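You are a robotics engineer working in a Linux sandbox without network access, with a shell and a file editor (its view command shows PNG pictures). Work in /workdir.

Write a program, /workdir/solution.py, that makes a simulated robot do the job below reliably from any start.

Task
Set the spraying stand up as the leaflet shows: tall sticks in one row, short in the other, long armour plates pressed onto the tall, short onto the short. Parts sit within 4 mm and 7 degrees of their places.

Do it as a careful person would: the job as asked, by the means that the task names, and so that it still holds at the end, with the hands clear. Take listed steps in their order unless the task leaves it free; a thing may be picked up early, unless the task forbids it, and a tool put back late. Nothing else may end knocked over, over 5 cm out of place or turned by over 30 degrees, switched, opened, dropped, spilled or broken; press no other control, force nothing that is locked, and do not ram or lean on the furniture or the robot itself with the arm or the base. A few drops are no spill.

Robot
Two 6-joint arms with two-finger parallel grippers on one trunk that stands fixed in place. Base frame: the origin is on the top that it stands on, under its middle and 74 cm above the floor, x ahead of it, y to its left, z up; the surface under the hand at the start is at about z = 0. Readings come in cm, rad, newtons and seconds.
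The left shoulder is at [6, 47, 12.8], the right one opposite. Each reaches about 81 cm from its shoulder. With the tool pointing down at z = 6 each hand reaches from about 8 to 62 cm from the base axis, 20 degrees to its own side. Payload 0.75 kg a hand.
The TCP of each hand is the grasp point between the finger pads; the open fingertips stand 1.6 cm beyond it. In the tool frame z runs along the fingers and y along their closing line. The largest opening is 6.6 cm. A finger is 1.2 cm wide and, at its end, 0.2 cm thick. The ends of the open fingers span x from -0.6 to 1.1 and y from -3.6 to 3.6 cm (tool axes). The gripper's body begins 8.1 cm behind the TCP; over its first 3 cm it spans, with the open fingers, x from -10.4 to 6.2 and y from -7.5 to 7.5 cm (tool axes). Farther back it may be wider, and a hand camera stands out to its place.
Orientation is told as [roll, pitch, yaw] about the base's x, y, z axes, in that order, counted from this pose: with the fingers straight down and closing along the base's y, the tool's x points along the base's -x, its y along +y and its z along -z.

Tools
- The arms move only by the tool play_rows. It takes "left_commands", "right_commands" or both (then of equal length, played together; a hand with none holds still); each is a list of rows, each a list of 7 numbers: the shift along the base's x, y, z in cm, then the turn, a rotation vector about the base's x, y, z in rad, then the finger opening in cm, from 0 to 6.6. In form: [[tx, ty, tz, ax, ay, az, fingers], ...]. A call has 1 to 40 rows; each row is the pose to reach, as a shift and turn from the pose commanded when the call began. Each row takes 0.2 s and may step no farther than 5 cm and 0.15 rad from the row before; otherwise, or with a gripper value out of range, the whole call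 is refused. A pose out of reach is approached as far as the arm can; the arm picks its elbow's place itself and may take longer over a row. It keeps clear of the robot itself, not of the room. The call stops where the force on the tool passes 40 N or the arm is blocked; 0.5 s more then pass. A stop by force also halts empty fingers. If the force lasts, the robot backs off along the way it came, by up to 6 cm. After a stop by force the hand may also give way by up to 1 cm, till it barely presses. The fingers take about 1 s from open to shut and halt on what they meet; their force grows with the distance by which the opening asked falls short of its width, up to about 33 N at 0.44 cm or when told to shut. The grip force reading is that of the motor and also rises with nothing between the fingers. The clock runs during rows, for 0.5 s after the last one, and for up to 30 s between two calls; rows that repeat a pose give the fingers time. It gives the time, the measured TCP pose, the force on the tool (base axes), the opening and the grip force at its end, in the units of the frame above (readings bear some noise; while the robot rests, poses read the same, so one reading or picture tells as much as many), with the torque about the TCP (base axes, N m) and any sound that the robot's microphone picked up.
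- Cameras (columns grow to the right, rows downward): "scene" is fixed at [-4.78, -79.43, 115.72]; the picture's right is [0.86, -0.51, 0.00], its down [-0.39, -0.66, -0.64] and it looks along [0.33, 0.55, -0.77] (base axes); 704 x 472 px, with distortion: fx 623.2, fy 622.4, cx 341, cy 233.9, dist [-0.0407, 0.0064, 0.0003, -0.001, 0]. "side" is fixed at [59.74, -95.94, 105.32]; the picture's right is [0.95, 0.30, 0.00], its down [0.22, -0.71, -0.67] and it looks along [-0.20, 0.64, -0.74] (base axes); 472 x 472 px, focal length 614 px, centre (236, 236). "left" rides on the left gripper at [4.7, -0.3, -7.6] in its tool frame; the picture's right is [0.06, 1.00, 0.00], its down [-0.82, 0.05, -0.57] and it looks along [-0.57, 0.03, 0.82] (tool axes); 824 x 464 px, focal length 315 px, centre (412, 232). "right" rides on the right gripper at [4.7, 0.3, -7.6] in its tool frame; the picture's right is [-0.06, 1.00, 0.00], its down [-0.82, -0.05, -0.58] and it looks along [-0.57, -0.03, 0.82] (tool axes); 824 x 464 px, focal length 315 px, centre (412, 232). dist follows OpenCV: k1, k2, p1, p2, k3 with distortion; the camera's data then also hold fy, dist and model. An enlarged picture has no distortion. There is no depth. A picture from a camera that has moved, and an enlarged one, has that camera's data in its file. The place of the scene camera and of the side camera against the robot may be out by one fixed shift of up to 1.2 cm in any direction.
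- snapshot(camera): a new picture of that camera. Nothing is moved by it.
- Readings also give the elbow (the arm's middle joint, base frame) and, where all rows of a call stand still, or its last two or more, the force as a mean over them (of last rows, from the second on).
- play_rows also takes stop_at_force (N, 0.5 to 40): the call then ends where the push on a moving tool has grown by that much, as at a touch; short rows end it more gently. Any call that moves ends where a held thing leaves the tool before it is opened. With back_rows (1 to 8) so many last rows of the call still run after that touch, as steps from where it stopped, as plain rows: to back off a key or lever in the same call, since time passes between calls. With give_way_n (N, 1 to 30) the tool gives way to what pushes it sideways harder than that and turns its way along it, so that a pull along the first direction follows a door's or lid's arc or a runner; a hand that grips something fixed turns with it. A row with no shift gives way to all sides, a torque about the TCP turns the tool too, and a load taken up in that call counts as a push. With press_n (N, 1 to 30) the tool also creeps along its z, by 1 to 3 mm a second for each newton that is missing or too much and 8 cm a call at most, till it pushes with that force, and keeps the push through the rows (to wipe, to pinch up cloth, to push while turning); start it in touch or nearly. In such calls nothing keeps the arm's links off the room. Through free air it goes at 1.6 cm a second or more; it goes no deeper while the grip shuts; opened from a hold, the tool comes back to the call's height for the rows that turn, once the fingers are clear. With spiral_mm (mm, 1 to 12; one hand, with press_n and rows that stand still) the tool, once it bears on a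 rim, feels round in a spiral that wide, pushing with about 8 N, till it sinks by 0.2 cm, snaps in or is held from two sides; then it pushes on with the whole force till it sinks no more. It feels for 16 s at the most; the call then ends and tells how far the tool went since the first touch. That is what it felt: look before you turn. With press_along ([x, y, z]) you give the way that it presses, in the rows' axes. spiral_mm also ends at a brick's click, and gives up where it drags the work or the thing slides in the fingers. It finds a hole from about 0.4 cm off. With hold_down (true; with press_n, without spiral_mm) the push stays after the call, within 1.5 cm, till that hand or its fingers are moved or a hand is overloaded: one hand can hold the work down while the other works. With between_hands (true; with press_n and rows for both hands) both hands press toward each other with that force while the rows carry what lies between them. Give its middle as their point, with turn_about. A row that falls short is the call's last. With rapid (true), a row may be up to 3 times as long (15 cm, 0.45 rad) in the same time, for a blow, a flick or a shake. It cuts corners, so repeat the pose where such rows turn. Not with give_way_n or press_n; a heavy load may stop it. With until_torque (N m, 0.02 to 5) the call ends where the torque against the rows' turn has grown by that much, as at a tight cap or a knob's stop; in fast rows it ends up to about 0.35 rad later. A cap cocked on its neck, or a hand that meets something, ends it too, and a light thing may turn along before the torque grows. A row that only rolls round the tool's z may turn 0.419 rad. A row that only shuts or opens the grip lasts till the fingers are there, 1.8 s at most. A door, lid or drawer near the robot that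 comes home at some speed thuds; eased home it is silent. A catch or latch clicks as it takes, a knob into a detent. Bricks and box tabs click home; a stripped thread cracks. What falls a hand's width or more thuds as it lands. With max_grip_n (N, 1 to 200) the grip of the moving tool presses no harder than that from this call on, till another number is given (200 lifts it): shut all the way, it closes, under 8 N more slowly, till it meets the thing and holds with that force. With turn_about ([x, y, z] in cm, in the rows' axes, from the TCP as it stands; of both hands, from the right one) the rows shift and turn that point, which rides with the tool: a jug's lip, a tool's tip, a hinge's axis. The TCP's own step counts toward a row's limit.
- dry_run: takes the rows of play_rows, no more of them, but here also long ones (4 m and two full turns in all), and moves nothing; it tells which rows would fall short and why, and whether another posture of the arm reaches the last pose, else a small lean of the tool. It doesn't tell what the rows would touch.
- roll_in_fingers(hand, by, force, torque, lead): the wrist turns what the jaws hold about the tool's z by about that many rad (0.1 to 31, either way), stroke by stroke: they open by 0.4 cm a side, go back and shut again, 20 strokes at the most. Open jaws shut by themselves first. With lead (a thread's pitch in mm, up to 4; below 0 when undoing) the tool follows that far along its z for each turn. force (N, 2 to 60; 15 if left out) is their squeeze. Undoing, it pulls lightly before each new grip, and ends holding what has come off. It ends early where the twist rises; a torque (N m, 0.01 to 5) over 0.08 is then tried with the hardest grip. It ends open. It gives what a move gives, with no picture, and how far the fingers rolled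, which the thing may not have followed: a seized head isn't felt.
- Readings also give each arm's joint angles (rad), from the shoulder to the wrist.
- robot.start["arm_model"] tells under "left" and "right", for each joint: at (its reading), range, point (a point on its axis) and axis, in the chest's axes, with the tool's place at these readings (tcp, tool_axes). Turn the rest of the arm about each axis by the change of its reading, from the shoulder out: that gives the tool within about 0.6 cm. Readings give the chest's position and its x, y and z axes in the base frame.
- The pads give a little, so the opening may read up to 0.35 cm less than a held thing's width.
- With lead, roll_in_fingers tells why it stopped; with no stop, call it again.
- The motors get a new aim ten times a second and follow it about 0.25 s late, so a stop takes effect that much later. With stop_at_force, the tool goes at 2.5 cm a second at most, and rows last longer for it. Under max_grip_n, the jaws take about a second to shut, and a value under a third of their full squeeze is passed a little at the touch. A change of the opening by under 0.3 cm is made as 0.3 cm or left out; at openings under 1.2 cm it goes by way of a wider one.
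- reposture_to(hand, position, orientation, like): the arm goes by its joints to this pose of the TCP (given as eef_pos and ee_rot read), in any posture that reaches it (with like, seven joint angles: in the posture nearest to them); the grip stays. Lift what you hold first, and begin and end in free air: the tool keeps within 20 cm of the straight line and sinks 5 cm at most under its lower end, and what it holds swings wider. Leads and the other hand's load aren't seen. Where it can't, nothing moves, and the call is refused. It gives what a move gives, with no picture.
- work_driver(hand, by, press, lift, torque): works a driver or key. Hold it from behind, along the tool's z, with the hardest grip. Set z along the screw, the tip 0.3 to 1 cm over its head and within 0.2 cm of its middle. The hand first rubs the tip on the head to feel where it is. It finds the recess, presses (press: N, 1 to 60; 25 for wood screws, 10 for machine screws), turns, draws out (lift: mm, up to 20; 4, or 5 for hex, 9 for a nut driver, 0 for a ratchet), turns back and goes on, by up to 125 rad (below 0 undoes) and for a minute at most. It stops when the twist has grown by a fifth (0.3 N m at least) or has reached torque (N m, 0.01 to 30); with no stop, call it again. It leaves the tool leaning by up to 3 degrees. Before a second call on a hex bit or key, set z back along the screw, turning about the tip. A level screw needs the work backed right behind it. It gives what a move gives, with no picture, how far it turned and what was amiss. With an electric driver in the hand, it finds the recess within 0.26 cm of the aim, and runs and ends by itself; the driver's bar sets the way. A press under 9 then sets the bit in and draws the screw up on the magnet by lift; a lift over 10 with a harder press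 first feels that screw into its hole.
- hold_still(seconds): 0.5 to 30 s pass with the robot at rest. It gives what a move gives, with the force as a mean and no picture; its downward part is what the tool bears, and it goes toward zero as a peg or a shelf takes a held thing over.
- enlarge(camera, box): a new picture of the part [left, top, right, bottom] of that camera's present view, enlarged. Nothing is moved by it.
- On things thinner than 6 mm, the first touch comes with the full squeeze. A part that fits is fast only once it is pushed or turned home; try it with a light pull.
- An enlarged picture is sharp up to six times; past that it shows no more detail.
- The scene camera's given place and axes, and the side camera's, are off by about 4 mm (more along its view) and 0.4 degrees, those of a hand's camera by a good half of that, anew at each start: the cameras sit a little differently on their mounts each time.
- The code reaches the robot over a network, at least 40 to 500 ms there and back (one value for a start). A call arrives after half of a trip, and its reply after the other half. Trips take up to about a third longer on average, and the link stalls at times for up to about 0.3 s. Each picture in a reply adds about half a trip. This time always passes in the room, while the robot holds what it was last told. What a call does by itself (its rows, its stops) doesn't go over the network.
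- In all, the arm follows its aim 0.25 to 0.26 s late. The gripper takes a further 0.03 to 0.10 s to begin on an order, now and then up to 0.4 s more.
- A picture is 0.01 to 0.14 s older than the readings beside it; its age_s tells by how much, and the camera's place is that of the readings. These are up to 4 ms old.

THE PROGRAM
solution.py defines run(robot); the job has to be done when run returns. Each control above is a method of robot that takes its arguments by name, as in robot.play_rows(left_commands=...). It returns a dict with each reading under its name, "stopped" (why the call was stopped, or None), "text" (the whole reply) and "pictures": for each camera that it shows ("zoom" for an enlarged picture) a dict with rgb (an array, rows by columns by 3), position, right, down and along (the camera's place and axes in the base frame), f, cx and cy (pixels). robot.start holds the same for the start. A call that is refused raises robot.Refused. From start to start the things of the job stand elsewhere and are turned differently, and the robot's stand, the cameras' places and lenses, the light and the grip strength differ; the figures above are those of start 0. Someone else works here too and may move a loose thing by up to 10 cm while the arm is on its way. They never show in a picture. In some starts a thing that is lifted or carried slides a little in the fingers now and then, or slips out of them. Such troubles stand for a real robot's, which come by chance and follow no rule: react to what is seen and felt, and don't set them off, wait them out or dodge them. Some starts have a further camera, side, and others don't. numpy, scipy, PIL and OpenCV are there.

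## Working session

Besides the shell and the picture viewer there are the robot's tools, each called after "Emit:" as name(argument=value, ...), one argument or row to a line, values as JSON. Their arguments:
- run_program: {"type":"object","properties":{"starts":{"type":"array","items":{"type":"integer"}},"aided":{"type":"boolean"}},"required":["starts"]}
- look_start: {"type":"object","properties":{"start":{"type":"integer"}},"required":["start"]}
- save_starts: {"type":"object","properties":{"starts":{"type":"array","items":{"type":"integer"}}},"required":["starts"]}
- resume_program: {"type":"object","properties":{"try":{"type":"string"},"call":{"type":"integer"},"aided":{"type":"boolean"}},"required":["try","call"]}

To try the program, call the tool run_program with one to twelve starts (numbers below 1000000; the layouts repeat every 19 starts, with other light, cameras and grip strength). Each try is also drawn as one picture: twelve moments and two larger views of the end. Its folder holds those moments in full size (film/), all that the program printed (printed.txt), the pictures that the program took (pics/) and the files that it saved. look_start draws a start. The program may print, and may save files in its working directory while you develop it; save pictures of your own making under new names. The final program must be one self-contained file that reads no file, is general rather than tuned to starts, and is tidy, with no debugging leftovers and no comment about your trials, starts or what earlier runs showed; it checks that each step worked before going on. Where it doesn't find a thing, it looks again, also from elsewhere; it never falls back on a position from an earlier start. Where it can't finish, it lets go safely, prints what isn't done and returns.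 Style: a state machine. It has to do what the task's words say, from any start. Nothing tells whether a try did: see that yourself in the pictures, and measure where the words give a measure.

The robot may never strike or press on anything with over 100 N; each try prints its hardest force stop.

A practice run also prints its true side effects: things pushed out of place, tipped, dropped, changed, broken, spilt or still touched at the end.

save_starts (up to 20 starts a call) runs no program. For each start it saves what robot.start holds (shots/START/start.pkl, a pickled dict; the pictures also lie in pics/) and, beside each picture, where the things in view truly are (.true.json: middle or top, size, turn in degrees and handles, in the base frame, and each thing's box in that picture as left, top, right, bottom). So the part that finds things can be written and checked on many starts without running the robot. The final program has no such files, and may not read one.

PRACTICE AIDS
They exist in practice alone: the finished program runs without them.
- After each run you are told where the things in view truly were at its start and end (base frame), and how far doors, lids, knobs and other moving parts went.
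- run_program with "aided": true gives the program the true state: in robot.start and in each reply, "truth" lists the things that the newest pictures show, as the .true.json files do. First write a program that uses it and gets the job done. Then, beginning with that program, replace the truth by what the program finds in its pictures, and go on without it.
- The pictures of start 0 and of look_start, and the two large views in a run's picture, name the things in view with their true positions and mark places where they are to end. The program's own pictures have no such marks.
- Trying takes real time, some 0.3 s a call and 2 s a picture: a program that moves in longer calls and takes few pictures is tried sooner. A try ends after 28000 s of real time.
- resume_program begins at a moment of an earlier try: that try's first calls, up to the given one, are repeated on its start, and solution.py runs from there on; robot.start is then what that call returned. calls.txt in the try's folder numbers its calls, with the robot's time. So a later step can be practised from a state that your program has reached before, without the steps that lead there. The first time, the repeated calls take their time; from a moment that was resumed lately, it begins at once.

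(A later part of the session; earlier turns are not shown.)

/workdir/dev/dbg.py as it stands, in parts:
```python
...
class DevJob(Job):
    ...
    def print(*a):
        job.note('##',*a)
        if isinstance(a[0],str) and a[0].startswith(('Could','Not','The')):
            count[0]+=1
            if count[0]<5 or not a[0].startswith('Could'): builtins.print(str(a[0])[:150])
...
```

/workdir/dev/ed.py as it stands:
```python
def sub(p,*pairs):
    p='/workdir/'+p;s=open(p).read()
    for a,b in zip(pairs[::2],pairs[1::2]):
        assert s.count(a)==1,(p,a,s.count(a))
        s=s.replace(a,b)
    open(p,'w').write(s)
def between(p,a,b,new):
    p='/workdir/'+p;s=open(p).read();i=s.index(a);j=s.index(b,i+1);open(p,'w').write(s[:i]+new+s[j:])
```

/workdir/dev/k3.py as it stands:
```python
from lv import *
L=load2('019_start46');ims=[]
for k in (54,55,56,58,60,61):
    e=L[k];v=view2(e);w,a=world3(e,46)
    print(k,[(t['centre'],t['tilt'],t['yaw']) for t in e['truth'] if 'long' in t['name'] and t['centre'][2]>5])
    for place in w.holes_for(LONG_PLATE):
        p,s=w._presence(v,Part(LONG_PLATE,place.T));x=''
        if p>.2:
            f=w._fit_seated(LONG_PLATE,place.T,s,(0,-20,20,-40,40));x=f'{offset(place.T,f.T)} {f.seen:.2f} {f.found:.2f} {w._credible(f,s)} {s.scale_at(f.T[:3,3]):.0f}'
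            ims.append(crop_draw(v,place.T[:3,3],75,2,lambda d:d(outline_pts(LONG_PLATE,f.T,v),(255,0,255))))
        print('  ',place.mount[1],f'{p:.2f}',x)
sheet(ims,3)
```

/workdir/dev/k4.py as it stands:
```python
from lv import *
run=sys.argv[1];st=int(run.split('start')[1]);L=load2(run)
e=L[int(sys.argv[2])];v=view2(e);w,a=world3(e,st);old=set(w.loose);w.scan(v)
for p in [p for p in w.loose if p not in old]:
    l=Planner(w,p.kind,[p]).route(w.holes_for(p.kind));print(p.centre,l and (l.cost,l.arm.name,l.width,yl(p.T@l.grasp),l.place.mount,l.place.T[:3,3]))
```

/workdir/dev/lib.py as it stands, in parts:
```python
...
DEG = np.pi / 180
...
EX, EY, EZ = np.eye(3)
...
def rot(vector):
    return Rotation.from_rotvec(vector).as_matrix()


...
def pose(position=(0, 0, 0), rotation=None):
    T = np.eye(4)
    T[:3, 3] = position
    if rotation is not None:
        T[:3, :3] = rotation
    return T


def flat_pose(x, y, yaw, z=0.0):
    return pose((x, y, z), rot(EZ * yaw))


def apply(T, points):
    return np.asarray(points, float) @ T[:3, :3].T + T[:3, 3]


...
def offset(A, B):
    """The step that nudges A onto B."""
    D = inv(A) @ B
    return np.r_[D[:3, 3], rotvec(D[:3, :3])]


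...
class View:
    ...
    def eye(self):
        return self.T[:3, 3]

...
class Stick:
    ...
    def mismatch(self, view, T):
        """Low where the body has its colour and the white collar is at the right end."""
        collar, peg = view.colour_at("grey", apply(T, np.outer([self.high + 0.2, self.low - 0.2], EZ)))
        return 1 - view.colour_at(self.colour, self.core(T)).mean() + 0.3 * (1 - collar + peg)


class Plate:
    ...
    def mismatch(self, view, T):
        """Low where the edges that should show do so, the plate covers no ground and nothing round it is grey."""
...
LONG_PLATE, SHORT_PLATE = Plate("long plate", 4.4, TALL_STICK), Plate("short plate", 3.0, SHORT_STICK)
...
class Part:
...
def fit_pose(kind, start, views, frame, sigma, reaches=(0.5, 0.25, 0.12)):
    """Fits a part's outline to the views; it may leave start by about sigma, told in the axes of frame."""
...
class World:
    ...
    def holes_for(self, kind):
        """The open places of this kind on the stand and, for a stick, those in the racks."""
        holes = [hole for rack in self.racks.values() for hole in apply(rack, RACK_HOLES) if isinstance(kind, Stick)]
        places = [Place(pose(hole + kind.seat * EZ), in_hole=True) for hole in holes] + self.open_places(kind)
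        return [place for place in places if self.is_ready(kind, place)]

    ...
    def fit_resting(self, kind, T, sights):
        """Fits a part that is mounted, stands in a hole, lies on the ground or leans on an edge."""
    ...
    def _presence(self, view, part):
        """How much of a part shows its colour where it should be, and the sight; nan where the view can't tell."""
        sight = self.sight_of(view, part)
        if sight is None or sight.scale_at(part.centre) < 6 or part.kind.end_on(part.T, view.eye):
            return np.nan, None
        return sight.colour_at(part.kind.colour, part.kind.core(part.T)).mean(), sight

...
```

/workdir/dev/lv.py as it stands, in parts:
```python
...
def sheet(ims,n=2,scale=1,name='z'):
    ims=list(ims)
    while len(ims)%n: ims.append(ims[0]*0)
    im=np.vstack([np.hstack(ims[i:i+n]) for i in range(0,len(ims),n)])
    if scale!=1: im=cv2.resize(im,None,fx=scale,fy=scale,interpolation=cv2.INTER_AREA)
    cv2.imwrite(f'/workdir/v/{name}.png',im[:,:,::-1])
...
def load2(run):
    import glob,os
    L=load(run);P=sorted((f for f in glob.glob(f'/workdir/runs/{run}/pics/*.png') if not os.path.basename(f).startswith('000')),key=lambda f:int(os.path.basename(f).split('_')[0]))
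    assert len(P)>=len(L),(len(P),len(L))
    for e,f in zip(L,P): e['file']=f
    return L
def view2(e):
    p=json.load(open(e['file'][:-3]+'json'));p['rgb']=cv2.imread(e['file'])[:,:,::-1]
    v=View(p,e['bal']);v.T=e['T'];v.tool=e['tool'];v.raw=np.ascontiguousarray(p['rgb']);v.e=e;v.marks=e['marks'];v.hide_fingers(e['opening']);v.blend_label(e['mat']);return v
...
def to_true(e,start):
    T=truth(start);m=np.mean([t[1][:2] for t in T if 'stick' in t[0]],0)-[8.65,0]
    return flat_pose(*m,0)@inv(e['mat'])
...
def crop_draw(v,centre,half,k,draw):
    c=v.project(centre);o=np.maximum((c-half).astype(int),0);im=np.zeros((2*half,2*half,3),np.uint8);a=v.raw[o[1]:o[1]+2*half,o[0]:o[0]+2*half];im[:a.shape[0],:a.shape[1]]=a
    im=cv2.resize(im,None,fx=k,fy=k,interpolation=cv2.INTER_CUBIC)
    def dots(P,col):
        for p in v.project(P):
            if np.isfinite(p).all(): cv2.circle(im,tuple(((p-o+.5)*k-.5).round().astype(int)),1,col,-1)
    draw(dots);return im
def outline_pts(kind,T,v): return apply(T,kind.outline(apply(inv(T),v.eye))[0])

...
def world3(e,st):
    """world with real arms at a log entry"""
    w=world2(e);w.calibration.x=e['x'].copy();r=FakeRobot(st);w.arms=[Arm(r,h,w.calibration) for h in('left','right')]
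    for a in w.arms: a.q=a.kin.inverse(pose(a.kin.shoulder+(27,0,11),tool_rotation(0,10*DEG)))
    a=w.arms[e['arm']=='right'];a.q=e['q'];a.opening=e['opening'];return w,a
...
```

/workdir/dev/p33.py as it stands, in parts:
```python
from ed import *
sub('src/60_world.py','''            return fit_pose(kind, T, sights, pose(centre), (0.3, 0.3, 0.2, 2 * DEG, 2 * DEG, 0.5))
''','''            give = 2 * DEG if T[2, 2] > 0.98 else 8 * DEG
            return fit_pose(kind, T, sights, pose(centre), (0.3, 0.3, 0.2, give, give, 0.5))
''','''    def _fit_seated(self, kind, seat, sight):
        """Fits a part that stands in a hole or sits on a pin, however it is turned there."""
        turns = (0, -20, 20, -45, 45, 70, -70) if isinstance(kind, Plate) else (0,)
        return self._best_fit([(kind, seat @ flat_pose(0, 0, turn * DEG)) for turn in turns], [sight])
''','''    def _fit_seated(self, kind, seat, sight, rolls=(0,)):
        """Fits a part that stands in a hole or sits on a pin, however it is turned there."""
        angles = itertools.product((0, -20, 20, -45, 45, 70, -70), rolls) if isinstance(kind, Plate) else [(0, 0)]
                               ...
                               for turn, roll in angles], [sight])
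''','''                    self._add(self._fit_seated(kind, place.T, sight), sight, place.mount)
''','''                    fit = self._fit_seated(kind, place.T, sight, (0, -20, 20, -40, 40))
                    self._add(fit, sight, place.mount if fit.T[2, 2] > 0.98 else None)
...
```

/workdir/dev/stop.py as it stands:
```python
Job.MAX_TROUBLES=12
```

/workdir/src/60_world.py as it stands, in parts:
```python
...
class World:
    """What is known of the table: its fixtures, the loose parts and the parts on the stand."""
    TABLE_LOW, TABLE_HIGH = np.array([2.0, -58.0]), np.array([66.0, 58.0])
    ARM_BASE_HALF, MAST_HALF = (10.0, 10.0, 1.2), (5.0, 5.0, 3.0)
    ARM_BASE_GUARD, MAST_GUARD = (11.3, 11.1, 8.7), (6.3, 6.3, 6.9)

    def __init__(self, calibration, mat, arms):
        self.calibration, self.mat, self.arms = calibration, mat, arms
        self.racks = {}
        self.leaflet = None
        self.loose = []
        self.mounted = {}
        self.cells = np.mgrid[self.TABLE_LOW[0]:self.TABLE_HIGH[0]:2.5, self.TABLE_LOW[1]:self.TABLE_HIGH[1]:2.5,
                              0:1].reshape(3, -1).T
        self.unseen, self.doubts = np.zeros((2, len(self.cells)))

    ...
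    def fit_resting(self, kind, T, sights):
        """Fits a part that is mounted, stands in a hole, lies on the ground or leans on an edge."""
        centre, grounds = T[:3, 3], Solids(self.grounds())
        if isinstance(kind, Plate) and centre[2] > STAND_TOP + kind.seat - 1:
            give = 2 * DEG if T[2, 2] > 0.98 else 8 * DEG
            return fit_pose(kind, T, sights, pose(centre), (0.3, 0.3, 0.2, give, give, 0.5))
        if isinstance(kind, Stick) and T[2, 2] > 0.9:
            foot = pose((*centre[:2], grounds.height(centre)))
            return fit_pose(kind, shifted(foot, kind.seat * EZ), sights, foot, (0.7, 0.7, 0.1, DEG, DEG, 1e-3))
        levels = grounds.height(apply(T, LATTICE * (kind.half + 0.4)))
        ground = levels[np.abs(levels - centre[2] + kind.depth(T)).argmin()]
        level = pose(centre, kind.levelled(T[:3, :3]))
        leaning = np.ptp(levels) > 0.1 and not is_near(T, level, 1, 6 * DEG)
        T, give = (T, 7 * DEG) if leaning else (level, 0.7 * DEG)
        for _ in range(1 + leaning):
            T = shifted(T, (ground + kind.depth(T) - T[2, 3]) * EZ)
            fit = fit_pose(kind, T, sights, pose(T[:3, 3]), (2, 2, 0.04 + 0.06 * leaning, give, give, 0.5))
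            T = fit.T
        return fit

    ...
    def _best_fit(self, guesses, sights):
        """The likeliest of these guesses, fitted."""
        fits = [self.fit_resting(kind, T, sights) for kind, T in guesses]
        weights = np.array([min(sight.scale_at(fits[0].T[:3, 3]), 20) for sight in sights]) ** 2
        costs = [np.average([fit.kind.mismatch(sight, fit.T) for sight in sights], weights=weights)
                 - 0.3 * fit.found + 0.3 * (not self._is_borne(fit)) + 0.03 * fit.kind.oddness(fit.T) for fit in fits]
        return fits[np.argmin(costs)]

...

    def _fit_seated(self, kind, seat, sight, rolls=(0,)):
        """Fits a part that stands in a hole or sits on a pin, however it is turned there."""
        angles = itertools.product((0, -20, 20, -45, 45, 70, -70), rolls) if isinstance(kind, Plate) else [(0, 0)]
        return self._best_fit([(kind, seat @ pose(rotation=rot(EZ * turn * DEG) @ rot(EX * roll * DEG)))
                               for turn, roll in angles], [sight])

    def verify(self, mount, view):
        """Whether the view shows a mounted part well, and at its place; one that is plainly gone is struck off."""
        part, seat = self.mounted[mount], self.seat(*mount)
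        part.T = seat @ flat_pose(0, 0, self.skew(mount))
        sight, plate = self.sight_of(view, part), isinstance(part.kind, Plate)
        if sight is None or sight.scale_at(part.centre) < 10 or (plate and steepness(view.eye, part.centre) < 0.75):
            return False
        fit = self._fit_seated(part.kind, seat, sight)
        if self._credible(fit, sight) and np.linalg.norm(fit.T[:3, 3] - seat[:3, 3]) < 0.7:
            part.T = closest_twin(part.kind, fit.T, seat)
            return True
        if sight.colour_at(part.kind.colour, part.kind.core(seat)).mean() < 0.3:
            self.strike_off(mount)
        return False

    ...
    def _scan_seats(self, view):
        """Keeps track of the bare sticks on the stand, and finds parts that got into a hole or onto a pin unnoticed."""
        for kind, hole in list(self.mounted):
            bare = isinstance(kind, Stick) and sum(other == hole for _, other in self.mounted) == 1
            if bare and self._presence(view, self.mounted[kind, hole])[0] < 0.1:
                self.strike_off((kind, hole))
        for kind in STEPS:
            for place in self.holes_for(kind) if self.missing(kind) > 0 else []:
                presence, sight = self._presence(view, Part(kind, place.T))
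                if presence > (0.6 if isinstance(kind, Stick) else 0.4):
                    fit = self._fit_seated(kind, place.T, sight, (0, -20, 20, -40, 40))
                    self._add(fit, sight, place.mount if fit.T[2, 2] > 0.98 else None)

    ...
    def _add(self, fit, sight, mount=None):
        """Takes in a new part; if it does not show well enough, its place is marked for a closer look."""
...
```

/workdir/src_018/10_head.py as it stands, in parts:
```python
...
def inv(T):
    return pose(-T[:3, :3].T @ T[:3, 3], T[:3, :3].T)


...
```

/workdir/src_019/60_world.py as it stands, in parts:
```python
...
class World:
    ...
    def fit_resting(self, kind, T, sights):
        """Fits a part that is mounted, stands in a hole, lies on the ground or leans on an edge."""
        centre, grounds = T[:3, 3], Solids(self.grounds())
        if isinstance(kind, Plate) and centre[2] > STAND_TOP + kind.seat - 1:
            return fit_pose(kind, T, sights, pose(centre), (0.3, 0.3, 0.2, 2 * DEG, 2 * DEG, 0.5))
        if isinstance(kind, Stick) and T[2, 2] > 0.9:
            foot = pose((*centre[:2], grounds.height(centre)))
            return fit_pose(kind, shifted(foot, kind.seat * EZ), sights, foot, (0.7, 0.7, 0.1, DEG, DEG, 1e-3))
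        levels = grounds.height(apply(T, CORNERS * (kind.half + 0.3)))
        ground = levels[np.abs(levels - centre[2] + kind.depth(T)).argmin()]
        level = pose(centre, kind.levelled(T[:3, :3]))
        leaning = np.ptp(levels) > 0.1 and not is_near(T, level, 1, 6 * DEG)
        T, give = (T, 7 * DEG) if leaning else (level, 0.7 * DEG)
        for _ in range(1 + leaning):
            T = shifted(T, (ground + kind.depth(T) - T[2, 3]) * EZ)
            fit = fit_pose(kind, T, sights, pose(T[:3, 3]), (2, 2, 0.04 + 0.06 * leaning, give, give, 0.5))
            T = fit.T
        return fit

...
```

View /workdir/v/z.png

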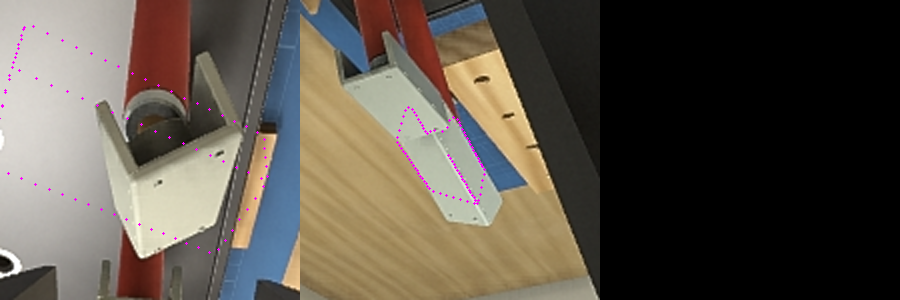

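```bash
cd /workdir/dev; cat > p34.py <<'EOF'
from ed import *
between('src/60_world.py','    def _fit_seated(','    def verify(','''    def _fit_seated(self, kind, seat, sight, tilts=((0, 0, 0),)):
        """Fits a part that stands in a hole or sits on a pin, however it is turned there."""
        turns = [rot(EZ * turn * DEG) @ rot(np.multiply(tilt, DEG))
                 for turn in (0, -20, 20, -45, 45, 70, -70) for tilt in tilts]
        return self._best_fit([(kind, seat @ pose(rotation=turn))
                               for turn in (turns if isinstance(kind, Plate) else [np.eye(3)])], [sight])

''')
sub('src/60_world.py','sight, (0, -20, 20, -40, 40))','sight, self.HANGING)','''    ARM_BASE_GUARD, MAST_GUARD = (11.3, 11.1, 8.7), (6.3, 6.3, 6.9)
''','''    ARM_BASE_GUARD, MAST_GUARD = (11.3, 11.1, 8.7), (6.3, 6.3, 6.9)
    # Tilts, as rotation vectors in degrees, at which a plate that fell on a pin may hang there.
    HANGING = [(0, pitch, 0) for pitch in (0, -20, 20, -40, 40)] + [(roll, 0, 0) for roll in (-25, 25)]
''')
EOF
python3 p34.py; ./build.sh; sed -i 's/(0,-20,20,-40,40)/w.HANGING/' k3.py; time python3 k3.py | grep "^   3"; python3 k4.py 019_start46 54
```

```text
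   3 0.82 [ 0.14  0.38  0.18 -0.    0.01  1.22] 1.00 0.27 False 29
   3 nan 
   3 nan 
   3 1.00 [ 0.02 -0.19  0.05 -0.23 -0.65 -0.02] 0.74 0.69 False 14
   3 nan 
   3 nan 
real	0m2.652s
user	0m2.711s
sys	0m0.076s
```

```bash
cd /workdir/dev; cat > k5.py <<'EOF'
from lv import *
L=load2('019_start46');e=L[54];v=view2(e);w,a=world3(e,46);place=w.holes_for(LONG_PLATE)[-1];p,s=w._presence(v,Part(LONG_PLATE,place.T))
print(apply(inv(place.T)@inv(to_true(e,46)),[44.5,2.8,11.4]))
R=[]
for turn in (0,-20,20):
  for t in w.HANGING:
    f=w.fit_resting(LONG_PLATE,place.T@pose(rotation=rot(EZ*turn*DEG)@rot(np.multiply(t,DEG))),[s]);R.append((f.found,turn,t,offset(place.T,f.T),f.kind.mismatch(s,f.T),f.T))
R.sort(key=lambda r:-r[0])
for r in R[:5]: print(r[:5])
sheet([crop_draw(v,place.T[:3,3],90,2,lambda d:d(outline_pts(LONG_PLATE,R[0][-1],v),(255,0,255))),cv2.resize(np.dstack([s.masks[m] for m in('grey','red','free')]),(360,360))],2)
EOF
python3 k5.py
```

```text
[-0.3  -0.4   0.25]
(np.float64(0.5714285714285714), 0, (0, -20, 0), array([-0.05, -0.19,  0.05,  0.18, -0.36,  0.19]), np.float64(3.21671126398705))
(np.float64(0.5581395348837209), 0, (0, -40, 0), array([-0.1 , -0.22,  0.14,  0.22, -0.52,  0.17]), np.float64(2.9563406267925956))
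(np.float64(0.5), 0, (25, 0, 0), array([ 0.44, -0.2 , -0.2 ,  0.43, -0.04,  0.11]), np.float64(3.017036804649935))
(np.float64(0.43333333333333335), -20, (0, 20, 0), array([ 0.28, -0.34,  0.09,  0.  ,  0.1 , -0.09]), np.float64(2.939634046330206))
(np.float64(0.40625), 0, (0, 40, 0), array([-0.34, -0.19,  0.28, -0.02,  0.73,  0.04]), np.float64(3.3961121185998713))
```

View /workdir/v/z.png

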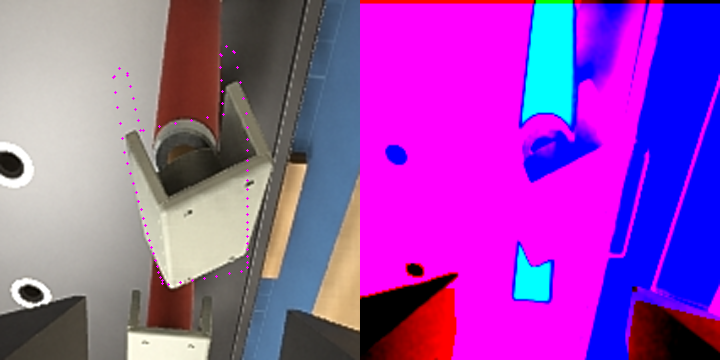

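```bash
cd /workdir/dev; cat > p35.py <<'EOF'
from ed import *
between('src/60_world.py','    def _fit_seated(','    def verify(','''    def _fit_seated(self, kind, seat, sight):
        """Fits a part that stands in a hole or sits on a pin, however it is turned there."""
        turns = (0, -20, 20, -45, 45, 70, -70) if isinstance(kind, Plate) else (0,)
        return self._best_fit([(kind, seat @ flat_pose(0, 0, turn * DEG)) for turn in turns], [sight])

''')
sub('src/60_world.py','''                    fit = self._fit_seated(kind, place.T, sight, self.HANGING)
                    self._add(fit, sight, place.mount if fit.T[2, 2] > 0.98 else None)
''','''                    self._add(self._fit_seated(kind, place.T, sight), sight, place.mount)
''','''    # Tilts, as rotation vectors in degrees, at which a plate that fell on a pin may hang there.
    HANGING = [(0, pitch, 0) for pitch in (0, -20, 20, -40, 40)] + [(roll, 0, 0) for roll in (-25, 25)]
''','','''            give = 2 * DEG if T[2, 2] > 0.98 else 8 * DEG
            return fit_pose(kind, T, sights, pose(centre), (0.3, 0.3, 0.2, give, give, 0.5))
''','''            return fit_pose(kind, T, sights, pose(centre), (0.3, 0.3, 0.2, 2 * DEG, 2 * DEG, 0.5))
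''')
EOF
python3 p35.py; ./build.sh; time python3 e1.py; cd ..; dev/build.sh dev/dbg.py dev/stop.py; rm -rf src_028; cp -r src src_028; df -h /workdir | tail -1; du -sh runs
```

```text
6 9 flat {'ok': 17, 'miss': 13, 'pose': 2}
6 9 tilt {'miss': 2, 'ok': 2}
6 9 side {'ok': 2, 'pose': 1}
6 9 ph {'phantom': 1}
9 14 flat {'kind': 5, 'ok': 67, 'pose': 1, 'miss': 4}
9 14 tilt {'miss': 1, 'ok': 3}
9 14 side {'miss': 1, 'ok': 8}
9 14 ph {'phantom': 1}
14 99 flat {'ok': 231, 'kind': 2, 'pose': 1}
14 99 tilt {'ok': 13}
14 99 side {'ok': 20, 'miss': 1, 'att': 2}
14 99 ph {'phantom': 1}
{('24', (47.1, 38.3, 0.9)): (0, 3), ('24', (47.0, 17.8, 0.9)): (1, 2), ('24', (22.6, -0.1, 1.7)): (0, 2), ('26', (52.7, 27.8, 0.9)): (3, 0), ('26', (30.4, 7.5, 1.7)): (1, 0), ('28', (47.0, -1.7, 0.9)): (1, 0), ('28', (19.5, -2.4, 1.7)): (5, 1), ('28', (19.5, -2.5, 1.7)): (2, 0), ('28', (13.7, -30.7, 0.9)): (1, 0), ('28', (19.4, -5.1, 1.7)): (2, 0), ('30', (19.2, -7.3, 0.9)): (5, 1)}
/dev/vda        252G  5.0G   77G   7% /
3.5G	runs
real	4m0.784s
user	6m59.042s
sys	0m1.152s
```

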